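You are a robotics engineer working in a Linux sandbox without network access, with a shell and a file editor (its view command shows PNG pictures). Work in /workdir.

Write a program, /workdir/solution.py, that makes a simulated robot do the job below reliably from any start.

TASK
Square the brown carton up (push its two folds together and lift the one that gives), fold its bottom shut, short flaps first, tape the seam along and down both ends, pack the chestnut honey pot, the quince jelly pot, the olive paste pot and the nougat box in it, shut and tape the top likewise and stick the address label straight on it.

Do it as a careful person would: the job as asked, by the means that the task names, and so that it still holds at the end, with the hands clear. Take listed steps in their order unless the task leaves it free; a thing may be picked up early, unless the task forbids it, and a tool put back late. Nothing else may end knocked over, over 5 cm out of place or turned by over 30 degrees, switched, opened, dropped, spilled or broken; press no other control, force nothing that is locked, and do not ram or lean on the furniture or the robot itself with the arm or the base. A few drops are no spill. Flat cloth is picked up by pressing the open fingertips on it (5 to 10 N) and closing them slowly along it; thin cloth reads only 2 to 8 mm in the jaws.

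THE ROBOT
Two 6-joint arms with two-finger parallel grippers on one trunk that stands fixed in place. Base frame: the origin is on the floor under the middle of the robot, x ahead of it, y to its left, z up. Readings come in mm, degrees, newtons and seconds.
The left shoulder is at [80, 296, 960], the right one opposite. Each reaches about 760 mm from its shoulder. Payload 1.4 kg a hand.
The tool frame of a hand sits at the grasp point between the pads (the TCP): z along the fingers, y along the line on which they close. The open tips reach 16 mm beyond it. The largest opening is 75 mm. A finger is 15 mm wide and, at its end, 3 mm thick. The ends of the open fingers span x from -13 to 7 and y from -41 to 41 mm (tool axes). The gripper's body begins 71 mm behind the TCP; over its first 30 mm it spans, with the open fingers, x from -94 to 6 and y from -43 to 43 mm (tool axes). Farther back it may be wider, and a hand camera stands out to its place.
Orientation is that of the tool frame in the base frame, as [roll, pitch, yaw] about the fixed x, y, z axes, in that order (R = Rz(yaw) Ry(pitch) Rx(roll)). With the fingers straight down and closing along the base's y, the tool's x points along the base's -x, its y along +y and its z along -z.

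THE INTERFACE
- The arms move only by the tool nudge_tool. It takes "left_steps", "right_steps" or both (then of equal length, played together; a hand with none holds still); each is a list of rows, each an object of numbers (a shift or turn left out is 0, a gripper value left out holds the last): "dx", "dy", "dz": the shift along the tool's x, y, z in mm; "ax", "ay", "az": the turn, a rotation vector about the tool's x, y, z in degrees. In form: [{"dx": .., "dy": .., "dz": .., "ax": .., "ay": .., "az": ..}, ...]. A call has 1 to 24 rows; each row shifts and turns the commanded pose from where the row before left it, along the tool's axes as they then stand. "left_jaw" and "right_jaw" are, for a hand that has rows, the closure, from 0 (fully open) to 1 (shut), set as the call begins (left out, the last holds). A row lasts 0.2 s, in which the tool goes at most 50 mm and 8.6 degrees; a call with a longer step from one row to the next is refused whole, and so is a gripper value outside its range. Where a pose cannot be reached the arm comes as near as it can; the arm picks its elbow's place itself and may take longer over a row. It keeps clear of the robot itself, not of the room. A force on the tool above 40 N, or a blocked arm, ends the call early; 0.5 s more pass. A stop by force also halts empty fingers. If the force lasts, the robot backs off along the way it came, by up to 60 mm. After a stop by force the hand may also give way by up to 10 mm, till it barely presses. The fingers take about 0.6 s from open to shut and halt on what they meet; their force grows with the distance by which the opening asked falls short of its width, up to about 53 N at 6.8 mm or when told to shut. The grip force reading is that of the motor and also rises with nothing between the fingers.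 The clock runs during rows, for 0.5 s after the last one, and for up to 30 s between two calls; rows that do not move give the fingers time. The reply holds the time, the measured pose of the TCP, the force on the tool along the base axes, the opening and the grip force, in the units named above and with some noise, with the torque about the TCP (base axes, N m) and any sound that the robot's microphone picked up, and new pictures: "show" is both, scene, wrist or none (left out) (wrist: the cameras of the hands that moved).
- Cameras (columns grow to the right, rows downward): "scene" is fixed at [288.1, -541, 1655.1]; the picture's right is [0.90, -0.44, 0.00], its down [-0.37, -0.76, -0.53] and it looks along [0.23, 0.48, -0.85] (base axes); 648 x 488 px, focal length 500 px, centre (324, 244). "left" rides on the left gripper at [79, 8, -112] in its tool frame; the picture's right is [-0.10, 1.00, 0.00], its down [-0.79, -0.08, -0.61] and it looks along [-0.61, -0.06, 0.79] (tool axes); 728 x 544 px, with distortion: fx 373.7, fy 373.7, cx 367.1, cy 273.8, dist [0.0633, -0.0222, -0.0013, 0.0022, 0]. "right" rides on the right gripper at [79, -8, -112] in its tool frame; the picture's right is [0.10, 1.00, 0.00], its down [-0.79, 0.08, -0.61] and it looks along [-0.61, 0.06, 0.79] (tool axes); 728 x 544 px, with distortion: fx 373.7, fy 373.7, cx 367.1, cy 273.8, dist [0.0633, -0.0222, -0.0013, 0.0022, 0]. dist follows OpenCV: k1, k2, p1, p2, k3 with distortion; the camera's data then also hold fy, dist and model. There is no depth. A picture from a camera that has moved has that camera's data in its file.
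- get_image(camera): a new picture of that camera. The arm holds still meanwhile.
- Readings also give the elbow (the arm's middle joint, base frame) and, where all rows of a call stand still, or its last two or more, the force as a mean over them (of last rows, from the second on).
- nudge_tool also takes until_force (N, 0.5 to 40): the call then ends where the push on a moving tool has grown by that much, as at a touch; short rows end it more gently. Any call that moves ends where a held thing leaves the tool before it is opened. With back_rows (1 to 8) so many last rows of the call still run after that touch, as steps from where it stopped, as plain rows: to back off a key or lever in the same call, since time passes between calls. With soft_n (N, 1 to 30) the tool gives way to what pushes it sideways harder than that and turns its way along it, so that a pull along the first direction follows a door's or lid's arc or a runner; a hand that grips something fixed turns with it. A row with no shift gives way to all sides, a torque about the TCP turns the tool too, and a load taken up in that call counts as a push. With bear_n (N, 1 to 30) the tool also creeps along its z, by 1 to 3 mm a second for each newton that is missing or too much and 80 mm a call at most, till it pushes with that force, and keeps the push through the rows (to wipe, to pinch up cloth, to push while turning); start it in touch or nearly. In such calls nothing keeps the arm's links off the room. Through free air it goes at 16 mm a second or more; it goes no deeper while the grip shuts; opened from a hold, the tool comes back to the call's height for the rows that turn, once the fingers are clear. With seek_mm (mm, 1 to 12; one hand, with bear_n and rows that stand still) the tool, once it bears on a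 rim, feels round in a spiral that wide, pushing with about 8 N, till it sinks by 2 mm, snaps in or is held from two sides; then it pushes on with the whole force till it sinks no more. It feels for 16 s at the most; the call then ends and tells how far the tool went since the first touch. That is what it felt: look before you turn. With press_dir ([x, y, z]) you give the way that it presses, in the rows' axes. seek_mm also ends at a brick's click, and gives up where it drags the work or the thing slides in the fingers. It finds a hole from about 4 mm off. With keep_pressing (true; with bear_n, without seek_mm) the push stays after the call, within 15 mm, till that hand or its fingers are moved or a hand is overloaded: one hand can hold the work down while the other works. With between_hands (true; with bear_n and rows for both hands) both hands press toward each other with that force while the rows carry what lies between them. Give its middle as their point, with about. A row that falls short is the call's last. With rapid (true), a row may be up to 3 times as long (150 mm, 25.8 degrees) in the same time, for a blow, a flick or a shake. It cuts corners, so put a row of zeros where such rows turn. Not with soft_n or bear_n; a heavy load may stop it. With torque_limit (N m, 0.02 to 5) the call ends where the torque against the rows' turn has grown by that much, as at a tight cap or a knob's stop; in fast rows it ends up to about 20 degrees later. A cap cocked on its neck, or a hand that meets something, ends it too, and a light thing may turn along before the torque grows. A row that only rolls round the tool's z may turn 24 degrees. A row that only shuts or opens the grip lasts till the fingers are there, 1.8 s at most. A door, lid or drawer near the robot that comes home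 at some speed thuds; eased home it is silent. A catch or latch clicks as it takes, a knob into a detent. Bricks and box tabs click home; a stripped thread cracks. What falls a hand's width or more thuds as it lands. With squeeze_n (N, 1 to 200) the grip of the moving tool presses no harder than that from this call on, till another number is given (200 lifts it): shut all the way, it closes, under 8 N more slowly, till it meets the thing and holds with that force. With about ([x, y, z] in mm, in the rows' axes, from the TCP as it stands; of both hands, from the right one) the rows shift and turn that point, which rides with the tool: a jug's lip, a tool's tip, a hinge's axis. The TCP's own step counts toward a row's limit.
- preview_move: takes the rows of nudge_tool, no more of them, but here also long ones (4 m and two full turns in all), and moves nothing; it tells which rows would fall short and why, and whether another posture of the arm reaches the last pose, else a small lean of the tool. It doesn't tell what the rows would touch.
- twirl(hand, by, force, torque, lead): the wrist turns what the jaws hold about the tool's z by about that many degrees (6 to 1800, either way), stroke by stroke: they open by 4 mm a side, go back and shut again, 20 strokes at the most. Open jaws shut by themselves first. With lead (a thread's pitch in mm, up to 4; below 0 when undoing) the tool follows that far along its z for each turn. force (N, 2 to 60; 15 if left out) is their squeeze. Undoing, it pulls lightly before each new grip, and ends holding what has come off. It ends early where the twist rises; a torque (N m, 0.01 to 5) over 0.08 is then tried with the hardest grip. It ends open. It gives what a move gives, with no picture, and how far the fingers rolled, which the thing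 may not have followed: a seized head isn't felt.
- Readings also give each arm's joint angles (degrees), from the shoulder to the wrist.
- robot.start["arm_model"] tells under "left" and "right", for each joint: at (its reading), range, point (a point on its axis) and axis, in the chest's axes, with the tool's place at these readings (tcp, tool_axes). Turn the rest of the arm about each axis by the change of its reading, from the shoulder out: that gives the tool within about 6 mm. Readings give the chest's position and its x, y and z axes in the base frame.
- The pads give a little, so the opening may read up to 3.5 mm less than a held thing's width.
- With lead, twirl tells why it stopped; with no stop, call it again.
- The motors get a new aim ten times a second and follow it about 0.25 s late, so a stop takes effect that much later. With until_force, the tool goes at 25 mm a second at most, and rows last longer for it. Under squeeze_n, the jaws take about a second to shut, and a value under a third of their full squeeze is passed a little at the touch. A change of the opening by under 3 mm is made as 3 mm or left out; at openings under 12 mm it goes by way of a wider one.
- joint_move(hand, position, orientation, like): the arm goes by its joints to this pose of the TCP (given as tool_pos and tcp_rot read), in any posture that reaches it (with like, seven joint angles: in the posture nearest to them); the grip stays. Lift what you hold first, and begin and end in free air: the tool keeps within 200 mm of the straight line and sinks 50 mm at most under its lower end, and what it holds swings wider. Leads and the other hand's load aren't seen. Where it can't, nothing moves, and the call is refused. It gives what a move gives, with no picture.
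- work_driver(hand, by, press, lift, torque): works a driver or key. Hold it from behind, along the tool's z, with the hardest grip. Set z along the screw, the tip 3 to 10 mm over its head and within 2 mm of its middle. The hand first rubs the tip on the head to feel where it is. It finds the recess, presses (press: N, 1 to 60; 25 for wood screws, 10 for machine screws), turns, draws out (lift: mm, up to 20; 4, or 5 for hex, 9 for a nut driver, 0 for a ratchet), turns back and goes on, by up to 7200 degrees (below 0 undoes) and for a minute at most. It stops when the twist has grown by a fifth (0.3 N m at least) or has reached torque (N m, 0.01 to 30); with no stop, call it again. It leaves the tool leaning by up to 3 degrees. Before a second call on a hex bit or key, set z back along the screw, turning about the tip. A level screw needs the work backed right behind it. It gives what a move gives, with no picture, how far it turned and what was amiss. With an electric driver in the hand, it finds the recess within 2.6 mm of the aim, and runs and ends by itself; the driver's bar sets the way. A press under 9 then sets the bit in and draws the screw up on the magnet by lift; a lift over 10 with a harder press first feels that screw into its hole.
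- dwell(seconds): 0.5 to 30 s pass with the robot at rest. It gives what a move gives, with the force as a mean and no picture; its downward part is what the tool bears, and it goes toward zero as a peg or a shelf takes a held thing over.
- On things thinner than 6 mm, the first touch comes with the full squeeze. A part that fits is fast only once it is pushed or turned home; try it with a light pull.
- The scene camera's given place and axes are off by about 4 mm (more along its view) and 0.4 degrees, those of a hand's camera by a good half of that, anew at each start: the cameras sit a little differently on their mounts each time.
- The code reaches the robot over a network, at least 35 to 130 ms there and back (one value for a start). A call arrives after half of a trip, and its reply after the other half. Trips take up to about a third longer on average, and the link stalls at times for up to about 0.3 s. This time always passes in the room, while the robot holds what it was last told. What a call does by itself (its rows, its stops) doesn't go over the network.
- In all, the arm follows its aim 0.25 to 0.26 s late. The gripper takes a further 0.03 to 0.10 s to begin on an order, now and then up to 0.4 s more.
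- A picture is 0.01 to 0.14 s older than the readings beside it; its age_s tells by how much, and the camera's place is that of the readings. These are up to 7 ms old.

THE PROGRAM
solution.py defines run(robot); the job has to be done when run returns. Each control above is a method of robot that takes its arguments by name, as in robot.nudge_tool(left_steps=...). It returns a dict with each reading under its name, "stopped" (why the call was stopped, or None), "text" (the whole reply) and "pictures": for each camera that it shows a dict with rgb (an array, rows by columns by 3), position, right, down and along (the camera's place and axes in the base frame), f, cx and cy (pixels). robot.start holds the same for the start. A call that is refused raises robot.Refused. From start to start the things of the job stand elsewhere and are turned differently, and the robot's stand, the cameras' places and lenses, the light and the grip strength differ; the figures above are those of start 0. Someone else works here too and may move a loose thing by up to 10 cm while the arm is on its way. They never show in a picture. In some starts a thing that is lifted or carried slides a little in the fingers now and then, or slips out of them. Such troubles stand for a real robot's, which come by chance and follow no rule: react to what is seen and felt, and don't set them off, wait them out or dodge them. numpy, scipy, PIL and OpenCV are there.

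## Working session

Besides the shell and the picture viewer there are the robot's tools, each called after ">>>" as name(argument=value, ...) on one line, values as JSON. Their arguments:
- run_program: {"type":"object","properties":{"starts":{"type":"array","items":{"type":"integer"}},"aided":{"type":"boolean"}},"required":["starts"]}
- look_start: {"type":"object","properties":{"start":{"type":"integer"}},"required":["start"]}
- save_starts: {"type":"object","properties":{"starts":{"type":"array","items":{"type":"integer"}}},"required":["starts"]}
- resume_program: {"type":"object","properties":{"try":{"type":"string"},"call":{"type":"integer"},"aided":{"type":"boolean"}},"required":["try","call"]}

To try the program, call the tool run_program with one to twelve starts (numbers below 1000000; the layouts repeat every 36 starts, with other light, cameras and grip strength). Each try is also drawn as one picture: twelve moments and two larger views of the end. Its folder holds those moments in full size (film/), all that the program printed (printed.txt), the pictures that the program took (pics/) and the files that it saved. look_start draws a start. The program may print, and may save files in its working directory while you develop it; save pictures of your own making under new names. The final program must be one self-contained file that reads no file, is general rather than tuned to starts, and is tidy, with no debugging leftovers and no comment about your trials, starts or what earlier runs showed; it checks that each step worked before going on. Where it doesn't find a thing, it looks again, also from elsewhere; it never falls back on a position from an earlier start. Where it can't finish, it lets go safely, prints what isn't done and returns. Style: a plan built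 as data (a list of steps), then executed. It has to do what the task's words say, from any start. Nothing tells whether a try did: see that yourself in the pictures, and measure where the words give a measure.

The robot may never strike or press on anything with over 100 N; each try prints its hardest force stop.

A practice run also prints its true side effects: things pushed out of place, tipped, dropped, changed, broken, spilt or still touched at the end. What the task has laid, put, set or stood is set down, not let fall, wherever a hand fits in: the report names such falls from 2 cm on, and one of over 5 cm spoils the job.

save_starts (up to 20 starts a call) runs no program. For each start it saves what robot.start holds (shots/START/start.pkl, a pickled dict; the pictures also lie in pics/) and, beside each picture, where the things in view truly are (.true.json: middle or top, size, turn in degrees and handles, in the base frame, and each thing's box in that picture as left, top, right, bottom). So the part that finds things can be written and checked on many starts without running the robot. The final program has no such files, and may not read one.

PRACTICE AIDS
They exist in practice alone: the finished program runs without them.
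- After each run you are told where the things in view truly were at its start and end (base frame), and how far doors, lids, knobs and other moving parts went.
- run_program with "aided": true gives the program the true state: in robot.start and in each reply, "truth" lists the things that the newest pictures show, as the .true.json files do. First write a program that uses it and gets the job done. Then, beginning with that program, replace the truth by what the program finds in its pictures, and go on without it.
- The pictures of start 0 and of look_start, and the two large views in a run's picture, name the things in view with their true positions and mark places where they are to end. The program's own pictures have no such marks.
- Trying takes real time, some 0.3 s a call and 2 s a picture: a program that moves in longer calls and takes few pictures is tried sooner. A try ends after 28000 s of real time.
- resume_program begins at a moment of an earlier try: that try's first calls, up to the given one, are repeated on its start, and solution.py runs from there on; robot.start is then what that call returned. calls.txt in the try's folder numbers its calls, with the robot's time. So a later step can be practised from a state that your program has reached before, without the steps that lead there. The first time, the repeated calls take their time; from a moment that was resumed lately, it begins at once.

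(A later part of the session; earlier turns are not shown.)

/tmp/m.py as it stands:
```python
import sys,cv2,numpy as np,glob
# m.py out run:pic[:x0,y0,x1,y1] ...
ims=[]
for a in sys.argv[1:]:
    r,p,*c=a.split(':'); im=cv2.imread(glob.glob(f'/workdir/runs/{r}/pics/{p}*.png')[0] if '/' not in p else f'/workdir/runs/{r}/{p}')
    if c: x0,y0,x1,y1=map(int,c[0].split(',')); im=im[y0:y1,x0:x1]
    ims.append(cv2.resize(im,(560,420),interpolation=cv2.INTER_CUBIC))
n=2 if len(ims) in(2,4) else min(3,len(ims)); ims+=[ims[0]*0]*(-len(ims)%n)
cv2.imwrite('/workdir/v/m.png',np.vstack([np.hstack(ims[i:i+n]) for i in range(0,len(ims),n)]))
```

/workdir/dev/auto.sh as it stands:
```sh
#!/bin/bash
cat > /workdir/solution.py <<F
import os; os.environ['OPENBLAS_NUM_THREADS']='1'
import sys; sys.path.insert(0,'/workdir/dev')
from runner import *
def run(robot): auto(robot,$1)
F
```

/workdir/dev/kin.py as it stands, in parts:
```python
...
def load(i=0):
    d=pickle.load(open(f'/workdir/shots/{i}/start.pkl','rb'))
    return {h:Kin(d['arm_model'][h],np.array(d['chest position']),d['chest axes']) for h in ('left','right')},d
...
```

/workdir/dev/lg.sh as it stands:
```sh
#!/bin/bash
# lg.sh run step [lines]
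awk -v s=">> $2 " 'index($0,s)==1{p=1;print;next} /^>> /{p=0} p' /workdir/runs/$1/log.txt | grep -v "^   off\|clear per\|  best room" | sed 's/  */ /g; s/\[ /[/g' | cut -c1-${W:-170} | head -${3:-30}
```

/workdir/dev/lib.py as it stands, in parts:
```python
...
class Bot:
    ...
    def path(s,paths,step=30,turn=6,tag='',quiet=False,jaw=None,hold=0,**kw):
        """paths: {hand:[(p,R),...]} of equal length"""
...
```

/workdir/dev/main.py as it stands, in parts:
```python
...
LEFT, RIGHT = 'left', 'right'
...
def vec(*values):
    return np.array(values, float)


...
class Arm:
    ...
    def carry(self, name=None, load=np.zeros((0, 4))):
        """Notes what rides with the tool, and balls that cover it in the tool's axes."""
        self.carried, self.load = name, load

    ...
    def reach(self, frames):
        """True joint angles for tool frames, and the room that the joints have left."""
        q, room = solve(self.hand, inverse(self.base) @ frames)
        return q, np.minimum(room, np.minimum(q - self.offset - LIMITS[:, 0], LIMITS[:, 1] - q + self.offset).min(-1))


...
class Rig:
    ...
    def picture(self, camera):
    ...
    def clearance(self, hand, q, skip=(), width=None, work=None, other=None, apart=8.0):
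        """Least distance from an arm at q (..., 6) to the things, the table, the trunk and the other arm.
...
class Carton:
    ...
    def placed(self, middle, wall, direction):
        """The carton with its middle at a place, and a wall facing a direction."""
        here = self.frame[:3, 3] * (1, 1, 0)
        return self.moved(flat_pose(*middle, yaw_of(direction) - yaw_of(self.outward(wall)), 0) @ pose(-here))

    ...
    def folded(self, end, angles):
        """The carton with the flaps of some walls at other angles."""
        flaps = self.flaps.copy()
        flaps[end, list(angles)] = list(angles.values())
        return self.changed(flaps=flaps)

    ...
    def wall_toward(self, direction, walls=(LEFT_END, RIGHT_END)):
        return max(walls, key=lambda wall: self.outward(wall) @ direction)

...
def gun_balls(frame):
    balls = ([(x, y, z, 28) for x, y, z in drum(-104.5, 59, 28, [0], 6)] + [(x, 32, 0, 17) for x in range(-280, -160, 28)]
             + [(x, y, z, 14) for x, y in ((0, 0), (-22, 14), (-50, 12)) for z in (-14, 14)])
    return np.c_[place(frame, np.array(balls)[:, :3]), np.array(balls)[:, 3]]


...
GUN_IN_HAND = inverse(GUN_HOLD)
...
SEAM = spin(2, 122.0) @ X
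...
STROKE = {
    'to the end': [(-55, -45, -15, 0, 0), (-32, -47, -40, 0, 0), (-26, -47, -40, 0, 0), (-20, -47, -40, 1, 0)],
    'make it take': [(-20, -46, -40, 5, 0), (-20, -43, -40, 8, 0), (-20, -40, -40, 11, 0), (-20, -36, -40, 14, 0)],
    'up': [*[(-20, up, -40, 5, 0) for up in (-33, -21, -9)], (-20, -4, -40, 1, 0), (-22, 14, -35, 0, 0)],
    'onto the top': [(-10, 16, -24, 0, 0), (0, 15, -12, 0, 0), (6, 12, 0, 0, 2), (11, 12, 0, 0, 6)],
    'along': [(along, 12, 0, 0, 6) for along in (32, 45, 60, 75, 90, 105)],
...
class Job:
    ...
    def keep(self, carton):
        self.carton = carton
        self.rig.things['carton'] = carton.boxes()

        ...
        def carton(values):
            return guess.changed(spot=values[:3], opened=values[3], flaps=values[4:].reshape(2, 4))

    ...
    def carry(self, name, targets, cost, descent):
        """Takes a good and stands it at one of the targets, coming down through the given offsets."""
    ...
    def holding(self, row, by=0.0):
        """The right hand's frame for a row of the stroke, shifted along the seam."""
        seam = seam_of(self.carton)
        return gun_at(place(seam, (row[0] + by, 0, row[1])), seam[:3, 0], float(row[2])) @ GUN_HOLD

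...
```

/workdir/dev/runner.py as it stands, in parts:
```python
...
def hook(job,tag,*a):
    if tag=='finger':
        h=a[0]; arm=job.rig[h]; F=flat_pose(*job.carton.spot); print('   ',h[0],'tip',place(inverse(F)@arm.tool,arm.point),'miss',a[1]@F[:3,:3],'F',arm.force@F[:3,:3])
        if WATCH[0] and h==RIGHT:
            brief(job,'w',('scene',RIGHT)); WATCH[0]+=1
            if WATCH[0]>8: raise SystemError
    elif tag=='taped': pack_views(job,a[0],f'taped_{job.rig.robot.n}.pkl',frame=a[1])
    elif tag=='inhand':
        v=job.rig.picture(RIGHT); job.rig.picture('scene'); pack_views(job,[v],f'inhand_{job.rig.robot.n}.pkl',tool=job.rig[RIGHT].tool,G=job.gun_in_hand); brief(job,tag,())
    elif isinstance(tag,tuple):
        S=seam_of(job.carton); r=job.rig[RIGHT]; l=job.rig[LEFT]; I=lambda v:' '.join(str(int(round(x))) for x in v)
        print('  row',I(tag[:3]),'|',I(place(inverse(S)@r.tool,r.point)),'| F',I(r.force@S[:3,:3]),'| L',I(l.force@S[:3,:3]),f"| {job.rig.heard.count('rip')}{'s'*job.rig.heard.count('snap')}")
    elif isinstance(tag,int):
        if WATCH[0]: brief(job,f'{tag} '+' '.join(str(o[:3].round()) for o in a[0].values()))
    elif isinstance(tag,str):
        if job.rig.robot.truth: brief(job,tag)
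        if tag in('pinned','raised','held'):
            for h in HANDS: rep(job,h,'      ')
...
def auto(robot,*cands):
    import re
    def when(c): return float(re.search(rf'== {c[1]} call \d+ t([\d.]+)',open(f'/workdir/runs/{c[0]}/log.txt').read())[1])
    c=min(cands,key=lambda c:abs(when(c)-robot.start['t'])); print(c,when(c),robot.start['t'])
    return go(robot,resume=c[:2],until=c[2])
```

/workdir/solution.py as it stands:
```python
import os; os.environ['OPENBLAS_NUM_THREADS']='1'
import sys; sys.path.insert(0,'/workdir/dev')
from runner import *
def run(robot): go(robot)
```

View /workdir/v/m.png

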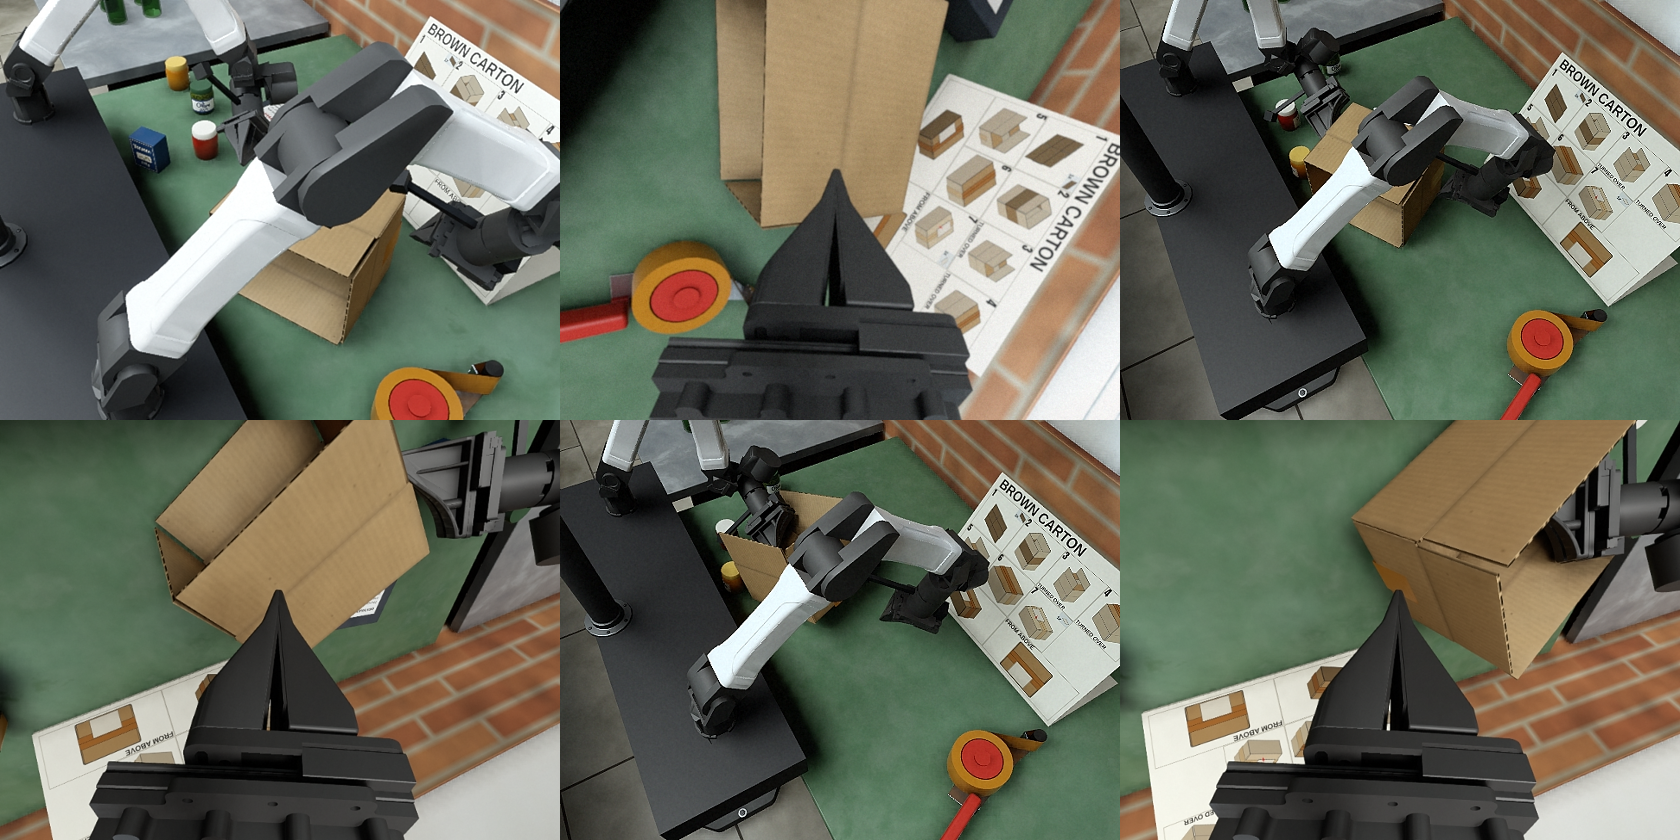

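```bash
cd /workdir && W=150 dev/lg.sh 095_start131 8 100 | tail -4; W=150 dev/lg.sh 095_start131 9 32 | grep -v WHY;  W=150 dev/lg.sh 095_start114 20 100 | tail -3; W=150 dev/lg.sh 095_start114 21 62 | grep -v WHY | sed 's/^  row//'
```

```text
right [23. 21. 0.2] [371.2 -186.8 974.2] [20.2 42.8 -88.1] [54.7 33.5 -76.7]
 #350 v2 fit [423.3 -145.9 -145.8] o89 B[49 86 49 79] T[1 -1 0 1] q0.97/85
 [end] #351 bB52 fB52 lB88 rB88 C[483,-102,851] y124 t90 lw89 bT-1 lT-1
== 8 call 351 t612.0
>> 9 tape its bottom 735s
turn [-14.9 21.8 0. 0. 0. 20. ] 100.0
 grasp [-0.2 0.8 -1.2 0.5 0.1 -0.1] 22.0
 grasp [-0.5 -1.2 1.5 0. 0.3 0. ] 21.8
left [35.4 24.6 0. ] [371.3 -66.7 961.2] [31.5 -47.9 -81.9] [31.5 -47.9 -81.9]
 row -55 -45 -15 | -59 -4 -46 | F -5 -4 -4 | L 6 0 22 | 0
 row -32 -47 -40 | -42 -6 -53 | F 5 2 -3 | L 5 0 22 | 0
 row -26 -47 -40 | -30 -3 -49 | F -5 -3 -5 | L 6 1 23 | 0
 feel [4.9 6.2 6.8 7.2] -7.584726923905338
 row -20 -46 -40 | -11 0 -46 | F -2 1 -3 | L 7 0 24 | 0
 row -20 -43 -40 | -7 0 -43 | F -7 0 -7 | L 6 1 23 | 0
 row -20 -40 -40 | -2 1 -37 | F -8 0 -6 | L 6 1 23 | 0
 row -20 -36 -40 | 2 1 -34 | F -14 -2 -6 | L 6 0 23 | 0
 row -20 -33 -40 | -5 4 -34 | F -8 -3 -6 | L 6 0 22 | 0
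 row -20 -21 -40 | -5 2 -22 | F -5 -1 -7 | L 6 0 24 | 0
 row -20 -9 -40 | -5 1 -11 | F -5 0 -7 | L 6 1 23 | 0
 row -20 -4 -40 | -12 -1 -5 | F -3 -1 -5 | L 7 0 23 | 0
 row -22 14 -35 | -10 -2 16 | F -1 0 -7 | L 6 0 23 | 0
RETRY the tape does not take
 #416 v3 fit [404.9 -47.9 -180.7] o90 B[53 88 53 83] T[1 -1 0 1] q0.94/103
RETRY the right hand does not reach [410. 253. 1013.]
 #426 v3 fit [406.9 -48.3 -181. ] o90 B[52 88 52 83] T[-1 -1 0 0] q0.94/162
RETRY the right hand does not reach [413. 252. 1013.]
 #436 v3 fit [407.4 -48.1 -181.1] o90 B[52 88 52 83] T[-1 -1 -1 0] q0.93/157
RETRY the right hand does not reach [414. 252. 1013.]
9 tape its bottom: Trouble('the right hand does not reach [414. 252. 1013.]') @attempt
 [fail] #444 bB52 fB52 lB87 rB87 C[480,-52,851] y89 t90 lw90 !red tape gun[480,-576,749] y29 t0 bT0 lT-1 rT0
 #726 v2 fit [402.7 -116.8 -150.9] o88 B[90 90 90 90] T[51 86 50 85] q0.98/127
 [end] #727 bB90 fB90 lB90 C[335,-155,772] y119 t90 lw88 bT53 fT52 lT89 rT89
== 20 call 727 t1278.0
>> 21 tape its top 1637s
 grasp [0.3 0.1 0.8 0.2 -0.4 0.1] 21.8
left [61. 24.6 0. ] [353.2 -34.3 881.9] [29.5 -49.1 -81.9] [29.5 -49.1 -81.9]
 row -55 -45 -15 | -59 -6 -44 | F 1 2 -3 | L 6 1 24 | 0
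 row -32 -47 -40 | -46 -7 -53 | F 4 2 -2 | L 6 0 24 | 0
 row -26 -47 -40 | -30 -3 -50 | F -4 -2 -6 | L 7 0 24 | 0
 feel [4.1 9.3 9.6 9.6 9.8] -6.020641714369244
 row -20 -46 -40 | -8 -1 -46 | F -3 -1 -3 | L 7 1 25 | 1
 row -20 -33 -40 | -8 1 -35 | F -5 -1 -7 | L 7 1 25 | 2
 row -20 -21 -40 | -7 3 -21 | F -8 -2 -6 | L 7 1 24 | 2
 row -20 -9 -40 | -7 2 -11 | F -6 0 -7 | L 6 0 24 | 3
 row -20 -4 -40 | -10 0 -3 | F -3 -1 -7 | L 7 1 24 | 3
 row -22 14 -35 | -4 0 19 | F -3 -1 -6 | L 7 0 25 | 3
 row -10 16 -24 | 6 4 18 | F -4 -3 -6 | L 7 1 24 | 3
 row 0 15 -12 | 18 4 18 | F -3 -2 -3 | L 6 1 25 | 4
 row 6 12 0 | 25 -4 18 | F -2 -1 3 | L 5 0 24 | 5
 row 11 12 0 | 23 -3 16 | F -1 -1 7 | L 6 0 25 | 5
 row 32 12 0 | 25 -3 17 | F -3 -1 4 | L 7 1 24 | 5
 row 45 12 0 | 35 -2 16 | F -2 -4 2 | L 6 1 25 | 5
 row 60 12 0 | 57 -1 16 | F -2 -2 4 | L 6 1 24 | 6
 row 75 12 0 | 73 0 16 | F -2 -1 5 | L 5 1 24 | 6
 row 90 12 0 | 92 1 17 | F -2 -2 3 | L 6 1 24 | 7
 row 105 12 0 | 108 1 16 | F -2 -1 3 | L 7 1 24 | 8
 row 125 12 10 | 130 0 16 | F -1 0 3 | L 1 0 1 | 10
 row 145 12 20 | 147 0 17 | F -2 1 2 | L 0 -1 1 | 10
 row 165 12 30 | 167 1 17 | F -3 1 3 | L -1 0 0 | 11
 row 185 12 40 | 186 1 15 | F -2 2 7 | L 0 0 1 | 12
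 row 205 12 50 | 206 1 15 | F -3 1 5 | L 0 0 0 | 13
 row 220 12 60 | 221 0 13 | F -3 3 6 | L 0 1 1 | 14
 row 224 12 62 | 228 -3 14 | F -3 3 1 | L 5 -1 25 | 14
 row 246 14 70 | 258 -6 6 | F -1 1 -2 | L 5 -1 24 | 14
 row 248 -2 70 | 252 -2 -6 | F -4 3 -2 | L 5 0 25 | 14
 feel [3.8 3.9 3.7] -3.8057927273515224
 row 246 -9 70 | 241 0 -9 | F 0 1 -3 | L 4 -1 25 | 15
 row 246 -21 67 | 240 2 -21 | F 8 -1 -6 | L 5 -1 25 | 15
 row 246 -33 63 | 239 1 -33 | F 9 -2 -6 | L 5 -1 24 | 16
 #791 heard: snap, rip
 row 246 -44 58 | 238 0 -45 | F 8 -2 -6 | L 6 -1 26 | 17s
 #792 heard: snap, rip
 row 246 -44 51 | 238 1 -43 | F 7 -2 -6 | L 5 -1 25 | 18ss
 row 258 -42 48 | 251 1 -41 | F -1 1 -7 | L 5 -1 25 | 18ss
 row 275 -37 35 | 266 4 -36 | F 3 -3 -6 | L 5 -1 26 | 18ss
 #798 heard: snap
rips 18 1 3
 #809 v2 fit [402.3 -116.5 -151.1] o88 B[90 90 90 90] T[90 90 90 90] q0.94/102
RETRY the tape does not run along the seam and down both ends
 #817 v3 fit [402.5 -117.3 -151.1] o88 B[90 90 90 90] T[90 90 90 90] q0.87/197
 grasp [-0.6 -1.3 0.4 -0.3 0.5 -0.3] 21.8
left [61.1 24.6 0.1] [352.8 -34.5 881.9] [29.6 -49.3 -81.8] [29.6 -49.3 -81.8]
 STOP#834 stopped in row 3 (left hand): the force on the tool passed its limit at 44 N (the readings are from after the 
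RETRY stopped in row 3 (left hand): the force on the tool passed its limit at 44 N (the readings are from after the stop); the commanded pose is now t
 #852 v3 fit [402.7 -117.6 -151.1] o88 B[90 90 90 90] T[90 90 90 90] q0.88/209
 grasp [0.1 -0.6 1. -0.2 0. 0. ] 21.8
left [61. 24.6 0. ] [353.4 -35. 881.9] [29.4 -49.2 -81.9] [29.4 -49.2 -81.9]
 STOP#869 stopped in row 3 (left hand): the force on the tool passed its limit at 43 N (the readings are from after the 
RETRY stopped in row 3 (left hand): the force on the tool passed its limit at 43 N (the readings are from after the stop); the commanded pose is now t
 #887 v3 fit [403. -117.6 -151.1] o88 B[90 90 90 90] T[90 90 90 90] q0.92/196
 grasp [-0. -1.2 -0.4 -0. 0.3 -0. ] 21.8
left [61.2 24.6 0.1] [353.1 -34.8 881.9] [29.8 -49.3 -81.8] [29.8 -49.3 -81.8]
 STOP#904 stopped in row 3 (left hand): the force on the tool passed its limit at 45 N (the readings are from after the 
RETRY stopped in row 3 (left hand): the force on the tool passed its limit at 45 N (the readings are from after the stop); the commanded pose is now t
21 tape its top: Trouble('stopped in row 3 (left hand): the force on the tool passed its limit at 45 N (the readings are from after the stop); the com
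```

```bash
cd /workdir && for f in runs/095*/log.txt; do echo -n "$(echo $f | cut -d/ -f2 | sed 's/_start/:/') "; awk '/^>>/{d=0} /^  row/{ if($NF ~ /s$/ && !d){printf "%s/%s(%s) ",$3,$4,$8; d=1} } /^rips/{printf "[%s %s %s] ",$2,$3,$4}' $f; done; echo; for f in runs/088*/log.txt runs/09[0-5]*/log.txt; do echo -n "$(echo $f | cut -d/ -f2 | sed 's/_start/:/') "; awk '/^turn/{printf "T "} /row -55/{d=0} /^  row/{ if($NF+0>0 && !d){printf "%s/%s ",$2,$3; d=1} }' $f; done; echo; python - <<'E'
import sys; sys.path.insert(0,'/workdir/dev')
p='/workdir/dev/runner.py'; s=open(p).read()
s=s.replace("""    elif isinstance(tag,int):""","""        if WATCH[0] and tag[0]<0:
            job.rig.picture(RIGHT); job.rig.picture('scene')
            if tag[1]>0: raise SystemError
    elif isinstance(tag,int):""")
open(p,'w').write(s)
E
dev/auto.sh "('095_start131',8,10)"; sed -i 's/^def run/WATCH[0]=1\ndef run/' solution.py
```

```text
095:112 -44/36(-44) [18 0 1] -44/36(-44) [17 0 1] 095:114 -44/36(-44) [17 0 1] -44/58(-45) [18 1 3] 095:127 -44/36(-44) [16 0 1] -44/36(-44) [17 0 1] 095:131 095:132 -44/36(-45) [16 0 1] 095:154 -44/36(-44) [17 0 1] 
088:37 088:39 088:46 T -20/-46 -20/-46 088:49 T -20/-33 -20/-46 088:53 -20/-46 T -20/-46 -20/-46 088:56 T -20/-46 -20/-46 088:60 -20/-46 088:66 090:102 T -20/-46 -20/-46 090:107 T -20/-33 246/-9 090:73 T -20/-46 -20/-46 090:75 T -20/-46 -20/-46 090:78 T -20/-46 -20/-46 090:85 T -20/-33 -20/-33 090:91 090:96 -20/-46 -20/-46 091:91 092:107 T -20/-46 -20/-46 092:118 092:138 T -20/-46 -20/-46 092:78 T -20/-46 -20/-46 092:91 092:96 -20/-46 093:118 094:96 095:112 T -20/-46 -20/-46 095:114 T -20/-46 -20/-46 095:127 -20/-46 -20/-46 095:131 T 095:132 -20/-46 095:154 T -20/-46 
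```

>>> resume_program(try="095_start131", call=351, aided=true)

```text
start 131: the program ran to its end; ended at 697 s after 74 calls; force stops 0; side effects: pacco back bottom is still touched; pacco front bottom is still touched; pk gun is still touched; picture: runs/096_start131/film.png
truly, at the start (base frame, mm): brown carton middle [446.0, -173.0, 722.0], turned -62.0 degrees; chestnut honey pot middle [329.0, 132.0, 753.0], turned 65.0 degrees; brown carton inside top [407.0, -194.0, 803.0], turned -62.0 degrees; quince jelly pot middle [316.0, 38.0, 753.0], turned 158.0 degrees; olive paste pot middle [471.0, 12.0, 753.0], turned -149.0 degrees; nougat box middle [505.0, 132.0, 755.0], turned 180.0 degrees; address label middle [616.0, -12.0, 795.0], turned -120.0 degrees; brown carton left bottom flap middle [355.0, -187.0, 728.0], turned to 0.0 degrees (shut 90.0, open 0.0); brown carton front bottom flap middle [365.0, -216.0, 722.0], turned to 0.0 degrees (shut 90.0, open 0.0); brown carton left wall middle [432.0, -147.0, 728.0], turned to 2.0 degrees (shut 90.0, open 0.0); brown carton left top flap middle [509.0, -106.0, 728.0], turned to 0.0 degrees (shut 90.0, open 0.0); brown carton back bottom flap middle [440.0, -357.0, 731.0], turned to 0.0 degrees (shut 90.0, open 0.0); brown carton front top flap middle [527.0, -131.0, 722.0], turned to 0.0 degrees (shut 90.0, open 0.0); brown carton back wall middle [521.0, -315.0, 731.0], turned to 178.0 degrees (shut 90.0, open 0.0); brown carton right bottom flap middle [457.0, -382.0, 725.0], turned to -0.0 degrees (shut 90.0, open 0.0); label feeder middle [639.0, -25.0, 757.0], turned -120.0 degrees
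truly, at the end (base frame, mm): brown carton middle [482.0, -102.0, 851.0], turned 124.0 degrees; chestnut honey pot middle [329.0, 132.0, 753.0], turned 65.0 degrees; brown carton inside top [414.0, -148.0, 896.0], turned 124.0 degrees; address label middle [616.0, -12.0, 795.0], turned -120.0 degrees; brown carton right bottom flap middle [373.0, -88.0, 898.0], turned to 90.0 degrees (shut 90.0, open 0.0); brown carton right wall middle [351.0, -54.0, 851.0], turned to 88.9 degrees (shut 90.0, open 0.0); red tape gun middle [556.0, -351.0, 1002.0], turned 111.0 degrees; brown carton back bottom flap middle [379.0, -169.0, 902.0], turned to 90.3 degrees (shut 90.0, open 0.0); brown carton front bottom flap middle [448.0, -125.0, 902.0], turned to 90.3 degrees (shut 90.0, open 0.0); brown carton back wall middle [345.0, -192.0, 851.0], turned to 91.1 degrees (shut 90.0, open 0.0); brown carton left bottom flap middle [454.0, -206.0, 898.0], turned to 90.0 degrees (shut 90.0, open 0.0); brown carton back top flap middle [345.0, -191.0, 760.0], turned to 0.3 degrees (shut 90.0, open 0.0); brown carton left wall middle [476.0, -240.0, 851.0], turned to 88.9 degrees (shut 90.0, open 0.0); brown carton left top flap middle [476.0, -240.0, 764.0], turned to -0.9 degrees (shut 90.0, open 0.0); label feeder middle [639.0, -25.0, 757.0], turned -120.0 degrees; leaflet middle [811.0, -385.0, 853.0], turned -78.0 degrees
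truly, parts that move: brown carton left bottom flap turns from 90 (shut) to 0 (open) degrees: 0 at the start, -0.5 to 102 on the way, 90 at the end; brown carton front bottom flap turns from 90 (shut) to 0 (open) degrees: 0 at the start, -2.9 to 90.3 on the way, 90.3 at the end; brown carton left wall turns from 90 (shut) to 0 (open) degrees: 2 at the start, 2 to 131.7 on the way, 88.9 at the end; brown carton left top flap turns from 90 (shut) to 0 (open) degrees: 0 at the start, -7.1 to 0 on the way, -0.9 at the end; brown carton back bottom flap turns from 90 (shut) to 0 (open) degrees: 0 at the start, -44.1 to 90.3 on the way, 90.3 at the end; brown carton front top flap turns from 90 (shut) to 0 (open) degrees: 0 at the start, -0.5 to 7.9 on the way, 1.4 at the end; brown carton back wall turns from 90 (shut) to 0 (open) degrees: 178 at the start, 48.3 to 178 on the way, 91.1 at the end; brown carton right bottom flap turns from 90 (shut) to 0 (open) degrees: -0 at the start, -6.7 to 102.3 on the way, 90 at the end
('095_start131', 8, 10) 612.0 612.4
9 tape its bottom: SystemError() @attempt/seal/tape/roll/hook 120s cpu3
```

```bash
cd /workdir && W=150 dev/lg.sh 096_start131 9 22 | grep "row\|feel" | cut -c5-; P=($(ls runs/096_start131/pics | grep scene.png | tail -13 | sed 's/.png//')); echo ${P[@]}; python /tmp/m.py $(for k in 0 1 3 6 8 11; do echo 096_start131:${P[$k]}:290,170,470,305; done)
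```

```text
 -55 -45 -15 | -61 -4 -45 | F -1 0 -2 | L 5 1 22 | 0
 -32 -47 -40 | -45 -6 -52 | F 5 3 -4 | L 5 0 23 | 0
 -26 -47 -40 | -27 -1 -50 | F -6 -2 -5 | L 6 1 23 | 0
l [2.8 5.8 6.3 6.6] -6.414335503846877
 -20 -46 -40 | -11 0 -44 | F -1 1 -4 | L 5 1 23 | 0
 -20 -43 -40 | -8 0 -43 | F -12 -3 -5 | L 5 2 24 | 0
 -20 -40 -40 | -4 0 -40 | F -13 -1 -5 | L 5 1 24 | 0
 -20 -36 -40 | 1 1 -34 | F -13 -2 -7 | L 6 1 23 | 0
 -20 -33 -40 | -6 6 -34 | F -10 -3 -5 | L 5 1 22 | 0
 -20 -21 -40 | -7 2 -21 | F -3 1 -7 | L 6 0 23 | 0
 -20 -9 -40 | -7 1 -11 | F -5 -1 -7 | L 5 1 23 | 0
 -20 -4 -40 | -12 -1 -6 | F -2 0 -7 | L 5 1 23 | 0
 -22 14 -35 | -13 -3 16 | F -2 1 -7 | L 5 1 23 | 0
433_scene 436_scene 439_scene 446_scene 449_scene 452_scene 455_scene 458_scene 461_scene 464_scene 467_scene 470_scene 471_scene
```

View /workdir/v/m.png

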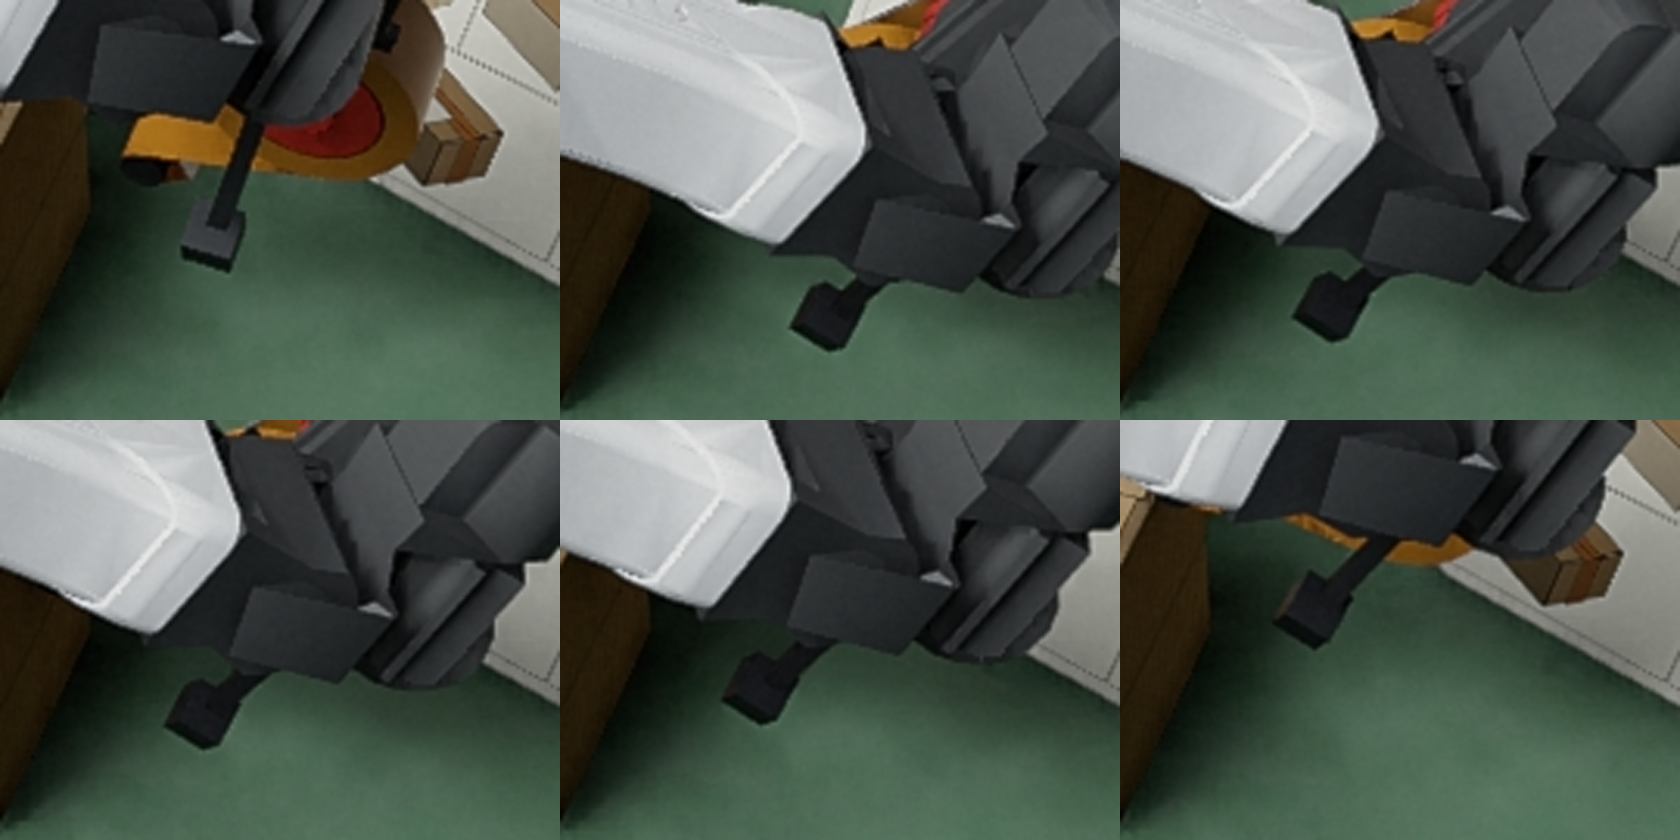

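```bash
cd /workdir && P=($(ls runs/096_start131/pics | grep right.png | tail -13 | sed 's/.png//')); python /tmp/m.py $(for k in 1 3 6 11; do echo 096_start131:${P[$k]}; done)
```

```text
(no output)
```

View /workdir/v/m.png

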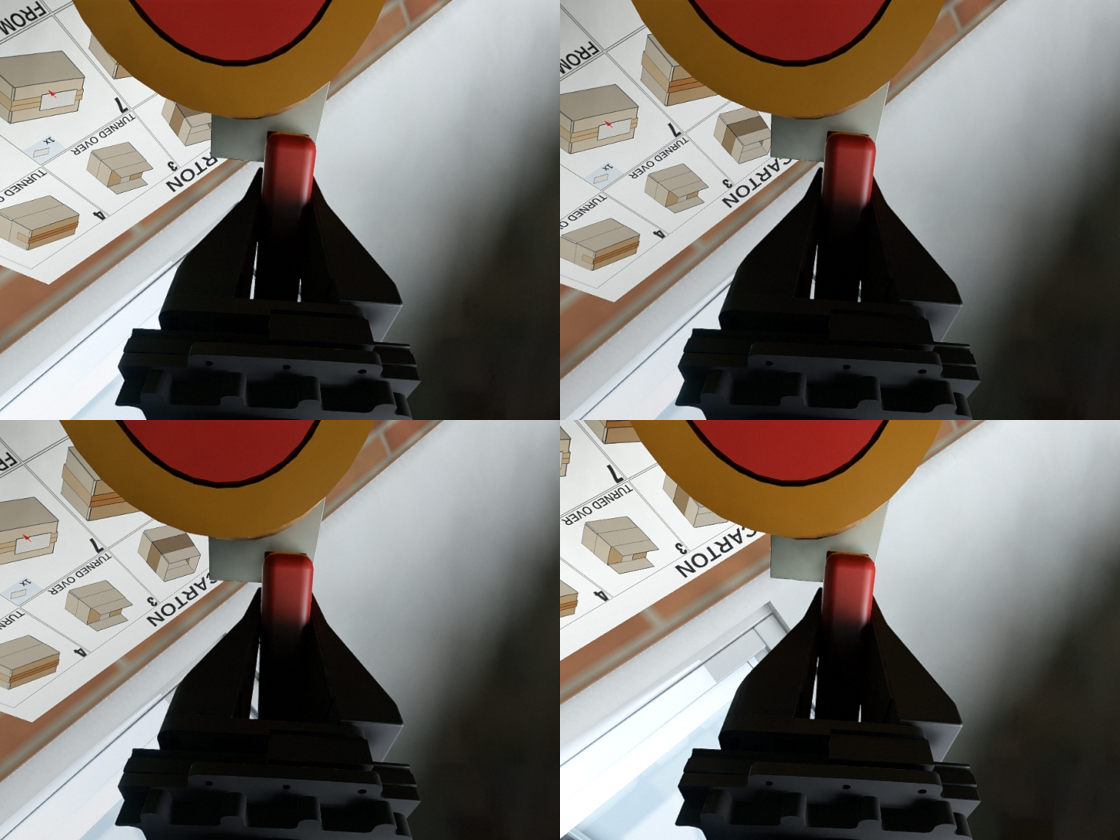

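```bash
cd /workdir && cat > /tmp/t8.py <<'E'
import sys; sys.path.insert(0,'/workdir/dev')
from dv import *
for ck in (8,20):
  job,n,_=pickle.load(open(f'/workdir/runs/092_start78/ck_{ck}.pkl','rb')); rig=job.rig; c0=job.carton.folded(job.carton.upper_end,dict.fromkeys(range(4),90))
  rig[RIGHT].carry('gun',gun_balls(GUN_IN_HAND))
  for b in ((390,-135),(395,-160),(400,-115),(420,-120),(470,-100)):
    job.keep(c0.placed(vec(*b),c0.wall_toward(SEAM),SEAM)); o=[]
    for lean in (-40,-45,-50,-55):
      q,room=rig[RIGHT].reach(job.holding((-12,-46,lean))); o.append((int(room),int(rig.clearance(RIGHT,q,['carton','other','leaflet']))))
    print(ck,b,o,q.round())
E
python /tmp/t8.py; cat > solution.py <<'E'
import os; os.environ['OPENBLAS_NUM_THREADS']='1'
import sys; sys.path.insert(0,'/workdir/dev')
from runner import *
main.STROKE['make it take']=[(-20,up,lean,5,0) for up,lean in ((-46,-40),(-44,-43),(-42,-46),(-40,-49),(-38,-52))]
def run(robot): auto(robot,('095_start131',8,10))
E
```

```text
8 (390, -135) [(22, 89), (19, 90), (17, 90), (16, 91)] [-29.  41.  96. -18.  19.  29.]
8 (395, -160) [(19, 89), (17, 89), (15, 90), (14, 91)] [-31.  44.  89. -11.  17.  25.]
8 (400, -115) [(24, 90), (22, 90), (20, 91), (18, 92)] [-26.  41.  97. -23.  22.  32.]
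8 (420, -120) [(25, 90), (22, 90), (20, 91), (18, 92)] [-25.  45.  91. -20.  22.  33.]
8 (470, -100) [(29, 90), (26, 91), (24, 92), (22, 93)] [-21.  53.  77. -18.  26.  37.]
20 (390, -135) [(22, 44), (19, 35), (17, 24), (15, 14)] [-29.  52.  98. -31.  19.  29.]
20 (395, -160) [(19, 44), (17, 35), (15, 24), (14, 14)] [-31.  55.  91. -23.  17.  25.]
20 (400, -115) [(24, 44), (22, 35), (20, 24), (18, 14)] [-26.  53.  99. -35.  22.  32.]
20 (420, -120) [(25, 44), (22, 35), (20, 24), (18, 14)] [-26.  56.  92. -32.  22.  33.]
20 (470, -100) [(28, 44), (26, 35), (24, 24), (22, 14)] [-21.  63.  78. -29.  26.  37.]
```

>>> resume_program(try="095_start131", call=351, aided=true)

```text
start 131: the program ran to its end; ended at 821 s after 113 calls; force stops 0; side effects: none; picture: runs/097_start131/film.png
truly, at the start (base frame, mm): brown carton middle [446.0, -173.0, 722.0], turned -62.0 degrees; chestnut honey pot middle [329.0, 132.0, 753.0], turned 65.0 degrees; brown carton inside top [407.0, -194.0, 803.0], turned -62.0 degrees; quince jelly pot middle [316.0, 38.0, 753.0], turned 158.0 degrees; olive paste pot middle [471.0, 12.0, 753.0], turned -149.0 degrees; nougat box middle [505.0, 132.0, 755.0], turned 180.0 degrees; address label middle [616.0, -12.0, 795.0], turned -120.0 degrees; brown carton left bottom flap middle [355.0, -187.0, 728.0], turned to 0.0 degrees (shut 90.0, open 0.0); brown carton front bottom flap middle [365.0, -216.0, 722.0], turned to 0.0 degrees (shut 90.0, open 0.0); brown carton left wall middle [432.0, -147.0, 728.0], turned to 2.0 degrees (shut 90.0, open 0.0); brown carton left top flap middle [509.0, -106.0, 728.0], turned to 0.0 degrees (shut 90.0, open 0.0); brown carton back bottom flap middle [440.0,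 -357.0, 731.0], turned to 0.0 degrees (shut 90.0, open 0.0); brown carton front top flap middle [527.0, -131.0, 722.0], turned to 0.0 degrees (shut 90.0, open 0.0); brown carton back wall middle [521.0, -315.0, 731.0], turned to 178.0 degrees (shut 90.0, open 0.0); brown carton right bottom flap middle [457.0, -382.0, 725.0], turned to -0.0 degrees (shut 90.0, open 0.0); label feeder middle [639.0, -25.0, 757.0], turned -120.0 degrees
truly, at the end (base frame, mm): brown carton middle [478.0, -88.0, 851.0], turned 127.0 degrees; chestnut honey pot middle [329.0, 132.0, 753.0], turned 65.0 degrees; brown carton inside top [412.0, -137.0, 896.0], turned 127.0 degrees; nougat box middle [505.0, 132.0, 755.0], turned 180.0 degrees; address label middle [616.0, -12.0, 795.0], turned -120.0 degrees; brown carton back wall middle [345.0, -184.0, 851.0], turned to 91.1 degrees (shut 90.0, open 0.0); brown carton back bottom flap middle [378.0, -160.0, 902.0], turned to 90.2 degrees (shut 90.0, open 0.0); brown carton left bottom flap middle [455.0, -193.0, 898.0], turned to 90.0 degrees (shut 90.0, open 0.0); brown carton left wall middle [479.0, -225.0, 851.0], turned to 88.9 degrees (shut 90.0, open 0.0); brown carton back top flap middle [345.0, -184.0, 760.0], turned to 0.2 degrees (shut 90.0, open 0.0); brown carton right bottom flap middle [368.0, -80.0, 898.0], turned to 90.0 degrees (shut 90.0, open 0.0); brown carton front bottom flap middle [445.0, -112.0, 902.0], turned to 90.3 degrees (shut 90.0, open 0.0); brown carton left top flap middle [479.0, -226.0, 764.0], turned to -0.9 degrees (shut 90.0, open 0.0); brown carton right wall middle [344.0, -47.0, 851.0], turned to 88.9 degrees (shut 90.0, open 0.0); brown carton right top flap middle [344.0, -47.0, 764.0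], turned to 0.2 degrees (shut 90.0, open 0.0)
truly, parts that move: brown carton left bottom flap turns from 90 (shut) to 0 (open) degrees: 0 at the start, 0 to 90 on the way, 90 at the end; brown carton front bottom flap turns from 90 (shut) to 0 (open) degrees: 0 at the start, 0 to 90.3 on the way, 90.3 at the end; brown carton left wall turns from 90 (shut) to 0 (open) degrees: 2 at the start, 2 to 88.9 on the way, 88.9 at the end; brown carton left top flap turns from 90 (shut) to 0 (open) degrees: 0 at the start, -0.9 to 0 on the way, -0.9 at the end; brown carton back bottom flap turns from 90 (shut) to 0 (open) degrees: 0 at the start, 0 to 90.3 on the way, 90.2 at the end; brown carton front top flap turns from 90 (shut) to 0 (open) degrees: 0 at the start, 0 to 1.5 on the way, 1.5 at the end; brown carton back wall turns from 90 (shut) to 0 (open) degrees: 178 at the start, 91.1 to 178 on the way, 91.1 at the end; brown carton right bottom flap turns from 90 (shut) to 0 (open) degrees: -0 at the start, -0 to 90 on the way, 90 at the end
('095_start131', 8, 10) 612.0 612.4
done 291s cpu5
```

```bash
cd /workdir && W=150 dev/lg.sh 097_start131 9 18 | grep "row\|feel" | cut -c5-; W=150 dev/lg.sh 097_start131 9 100 | tail -7;  W=170 dev/lg.sh 095_start154 3 44 | grep -v "WHY\|^  *$" | cut -c1-150 | head -42
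```

```text
 -55 -45 -15 | -59 -4 -46 | F -1 -1 -2 | L 5 0 23 | 0
 -32 -47 -40 | -43 -4 -54 | F 5 3 -4 | L 5 1 23 | 0
 -26 -47 -40 | -31 -3 -51 | F -6 -3 -5 | L 6 0 23 | 0
l [5.9 8.1 8.1 8.3 8.5] -7.467247745867502
 -20 -46 -40 | -9 1 -45 | F -1 1 -4 | L 6 0 23 | 1
 -20 -33 -40 | -9 3 -35 | F -5 -1 -7 | L 6 0 23 | 2
 -20 -21 -40 | -9 2 -23 | F -5 -1 -7 | L 6 1 23 | 2
 -20 -9 -40 | -9 1 -7 | F -5 0 -6 | L 5 0 22 | 3
 -20 -4 -40 | -11 2 -3 | F -6 -2 -4 | L 6 0 22 | 3
 -22 14 -35 | -7 1 17 | F 0 0 -6 | L 6 1 22 | 3
 -10 16 -24 | 6 3 17 | F -4 -2 -3 | L 6 1 22 | 3
 0 15 -12 | 17 2 15 | F -4 -3 -3 | L 6 1 22 | 3
 6 12 0 | 17 -1 14 | F -4 -3 -1 | L 5 1 23 | 3
 #443 heard: thud
RETRY stopped in row 15 (right hand): the held thing left the tool; the commanded pose is now the measured one
 #455 v3 fit [419.8 -133.2 -142.9] o89 B[90 90 90 90] T[1 -1 0 0] q0.89/161
tape seen left 0.92
tape seen right 0.92
 [end] #464 bB90 fB90 lB90 rB90 C[478,-88,851] y127 t90 lw89 bT0 lT-1 rT0
== 9 call 464 t820.7
>> 3 square the carton up 194s
hold [13.9 33. 0.3]
hook [36.1 13.5 11.3] [53.1 -3.7 -84.7]
 l tip [-139.2 -120.6 10.4] miss [-1.1 -0.4 -0.8] F [-0.5 2.6 1.4]
 l tip [-137.6 -119.7 0.2] miss [2.4 -1.3 1.4] F [-4.5 5.4 5.8]
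 l tip [-125.8 -119.9 2.6] miss [-2.9 -1.1 1. ] F [-7.1 3.8 1.2]
 l tip [-122.9 -120.7 23.5] miss [-5.1 -0.2 -8.6] F [-2.5 -9.1 -6.2]
 l tip [-118.1 -120.9 37.8] miss [-5.8 -0. -6.5] F [-4.5 -0.5 -5. ]
 l tip [-109. -120.9 53.4] miss [-6.7 -0.1 -5.6] F [-5.9 -1. -3.3]
 l tip [-93.8 -120.5 68.3] miss [-11.2 -0.5 -7.4] F [-4.8 -2.5 -3.1]
 l tip [-79.7 -120.2 76.5] miss [-12.2 -0.8 -4.9] F [-8. 6.9 -0.9]
 l tip [-137. -122.1 49.8] miss [-4.3 1.1 3.8] F [2.5 -6.7 -0.7]
 [pinned] #147 bB-31 fB-0 lB0 rB1 C[444,-32,722] y-93 t0 lw2 bT0 fT0 lT0 rT0
 l p[311.9 -101.1 730.5] lag[-18. 6.4 -26.6] [-0.3 7.3 0. ] F[-6.6 0. 27.3] w0.0 q[69 59 81 26 116 -28]
 r p[246.5 -389.7 1010.3] lag[-0.2 -1.3 -0.8] [-0.4 0.4 0.4] F[1.1 -0.3 1.5] w0.0 q[-25 -15 110 72 90 0]
 r tip [-92.4 -278.2 10.4] miss [-0.7 -1.9 -0.9] F [-0.5 -0.3 2.4]
 r tip [-91.8 -272.8 4.1] miss [-1.4 -1.3 -2.7] F [1.3 -4. 9.4]
 r tip [-89.7 -264.3 4.4] miss [-3.4 -5.8 -2.9] F [-0.5 -10. 4.3]
 r tip [-90.7 -262.6 20.7] miss [-2.4 -6.6 -2.6] F [2.3 -9. -2.5]
 r tip [-90.7 -257.2 45.5] miss [-2.4 -6.8 -0.3] F [2.2 -9.5 -2.3]
 r tip [-94.6 -247.2 79. ] miss [1.5 -2. 1.4] F [2.6 -8. -8.5]
 r tip [-102.7 -202.8 126.8] miss [9.8 -21.8 -14.6] F [-3.5 0.7 0.6]
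 r tip [-99.1 -174.4 144.2] miss [6.4 -18.1 -8.1] F [-2.9 0.5 0. ]
 r tip [-97.5 -144.1 149.2] miss [5. -11.4 1.3] F [-3.4 -0.4 0.3]
 r tip [-88.6 -103.4 153.1] miss [-3.8 -12.4 1.4] F [-1.2 0.4 -0.7]
 r tip [-92.9 -54.2 147.6] miss [0.3 -14.2 -0.6] F [4.5 -0.2 -0.8]
 [raised] #162 bB-25 fB-0 lB0 rB1 C[449,-25,722] y-92 t0 lw2 bT0 fT0 lT0 rT0
 l p[317.4 -99.4 731.2] lag[-23.5 4.6 -27.3] [-0.8 9.2 -0.1] F[-2.7 1. 23.3] w0.0 q[69 59 81 25 118 -28]
 r p[350.5 -68.3 903.6] lag[1.2 0.1 0.1] [-0.7 -0.7 -0.2] F[4.5 -0.4 -0.8] w70.0 q[16 27 107 37 39 30]
 #173 v2 fit [440.2 -25.1 -1.8] o3 B[0 0 -24 1] T[1 0 1 1] q0.99/112
RETRY the carton has stayed flat
 #181 v3 fit [441.7 -24.9 -1.7] o2 B[-2 0 -27 1] T[0 1 0 1] q0.99/199
right [10.8 8.9 31.6] [338.2 -20.9 889.6] [72.9 56.9 -38. ] [45.1 -39.4 -80.1]
slide [442.5 -24.4 -1.4] [442.5 -24.4 -1.4] 43
 [pinned] #197 bB-26 fB-0 lB0 rB1 !chestnut hon[380,487,753] y133 t0 lw2 bT0 fT0 lT0 rT0
 l p[321.1 -97.4 730.1] lag[-20.5 3.7 -27.6] [-1.2 8.3 -0.1] F[-4.2 -0.4 25.7] w0.0 q[68 60 79 27 119 -27]
 r p[247.7 -390.6 1009.7] lag[-1.4 -0.4 -0.2] [-0.4 0.3 0.5] F[0.4 -0.2 0.2] w70.0 q[-25 -15 110 72 90 0]
 r tip [-92.5 -277.5 9.9] miss [-0.7 -2.7 -0.4] F [0.2 -0.6 1.5]
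 r tip [-93. -274.8 1.1] miss [-0.2 0.5 0.4] F [-0.3 -0.9 5.7]
 r tip [-93.6 -263.5 2.5] miss [0.4 -6.7 -1. ] F [-1.6 -8.2 -2.3]
 r tip [-94.6 -261.1 22.9] miss [1.4 -8.2 -4.8] F [1.9 -8.5 -2.6]
 r tip [-93.4 -253.6 48. ] miss [0.2 -10.5 -2.8] F [0.5 -7.7 -1. ]
```

```bash
cd /workdir && cat > solution.py <<'E'
import os; os.environ['OPENBLAS_NUM_THREADS']='1'
import sys; sys.path.insert(0,'/workdir/dev')
from runner import *
main.STROKE['to the end']=[(-55, -45, -15, 0, 0), (-32, -60, -26, 0, 0), (-26, -60, -26, 0, 0), (-20, -60, -26, 1, 0)]
main.STROKE['make it take']=[(-20,-60+3*k,-26-3*k,5,0) for k in range(10)]
main.STROKE['onto the top']=None
def run(robot): auto(robot,('095_start131',8,10))
E
```

```text
(no output)
```

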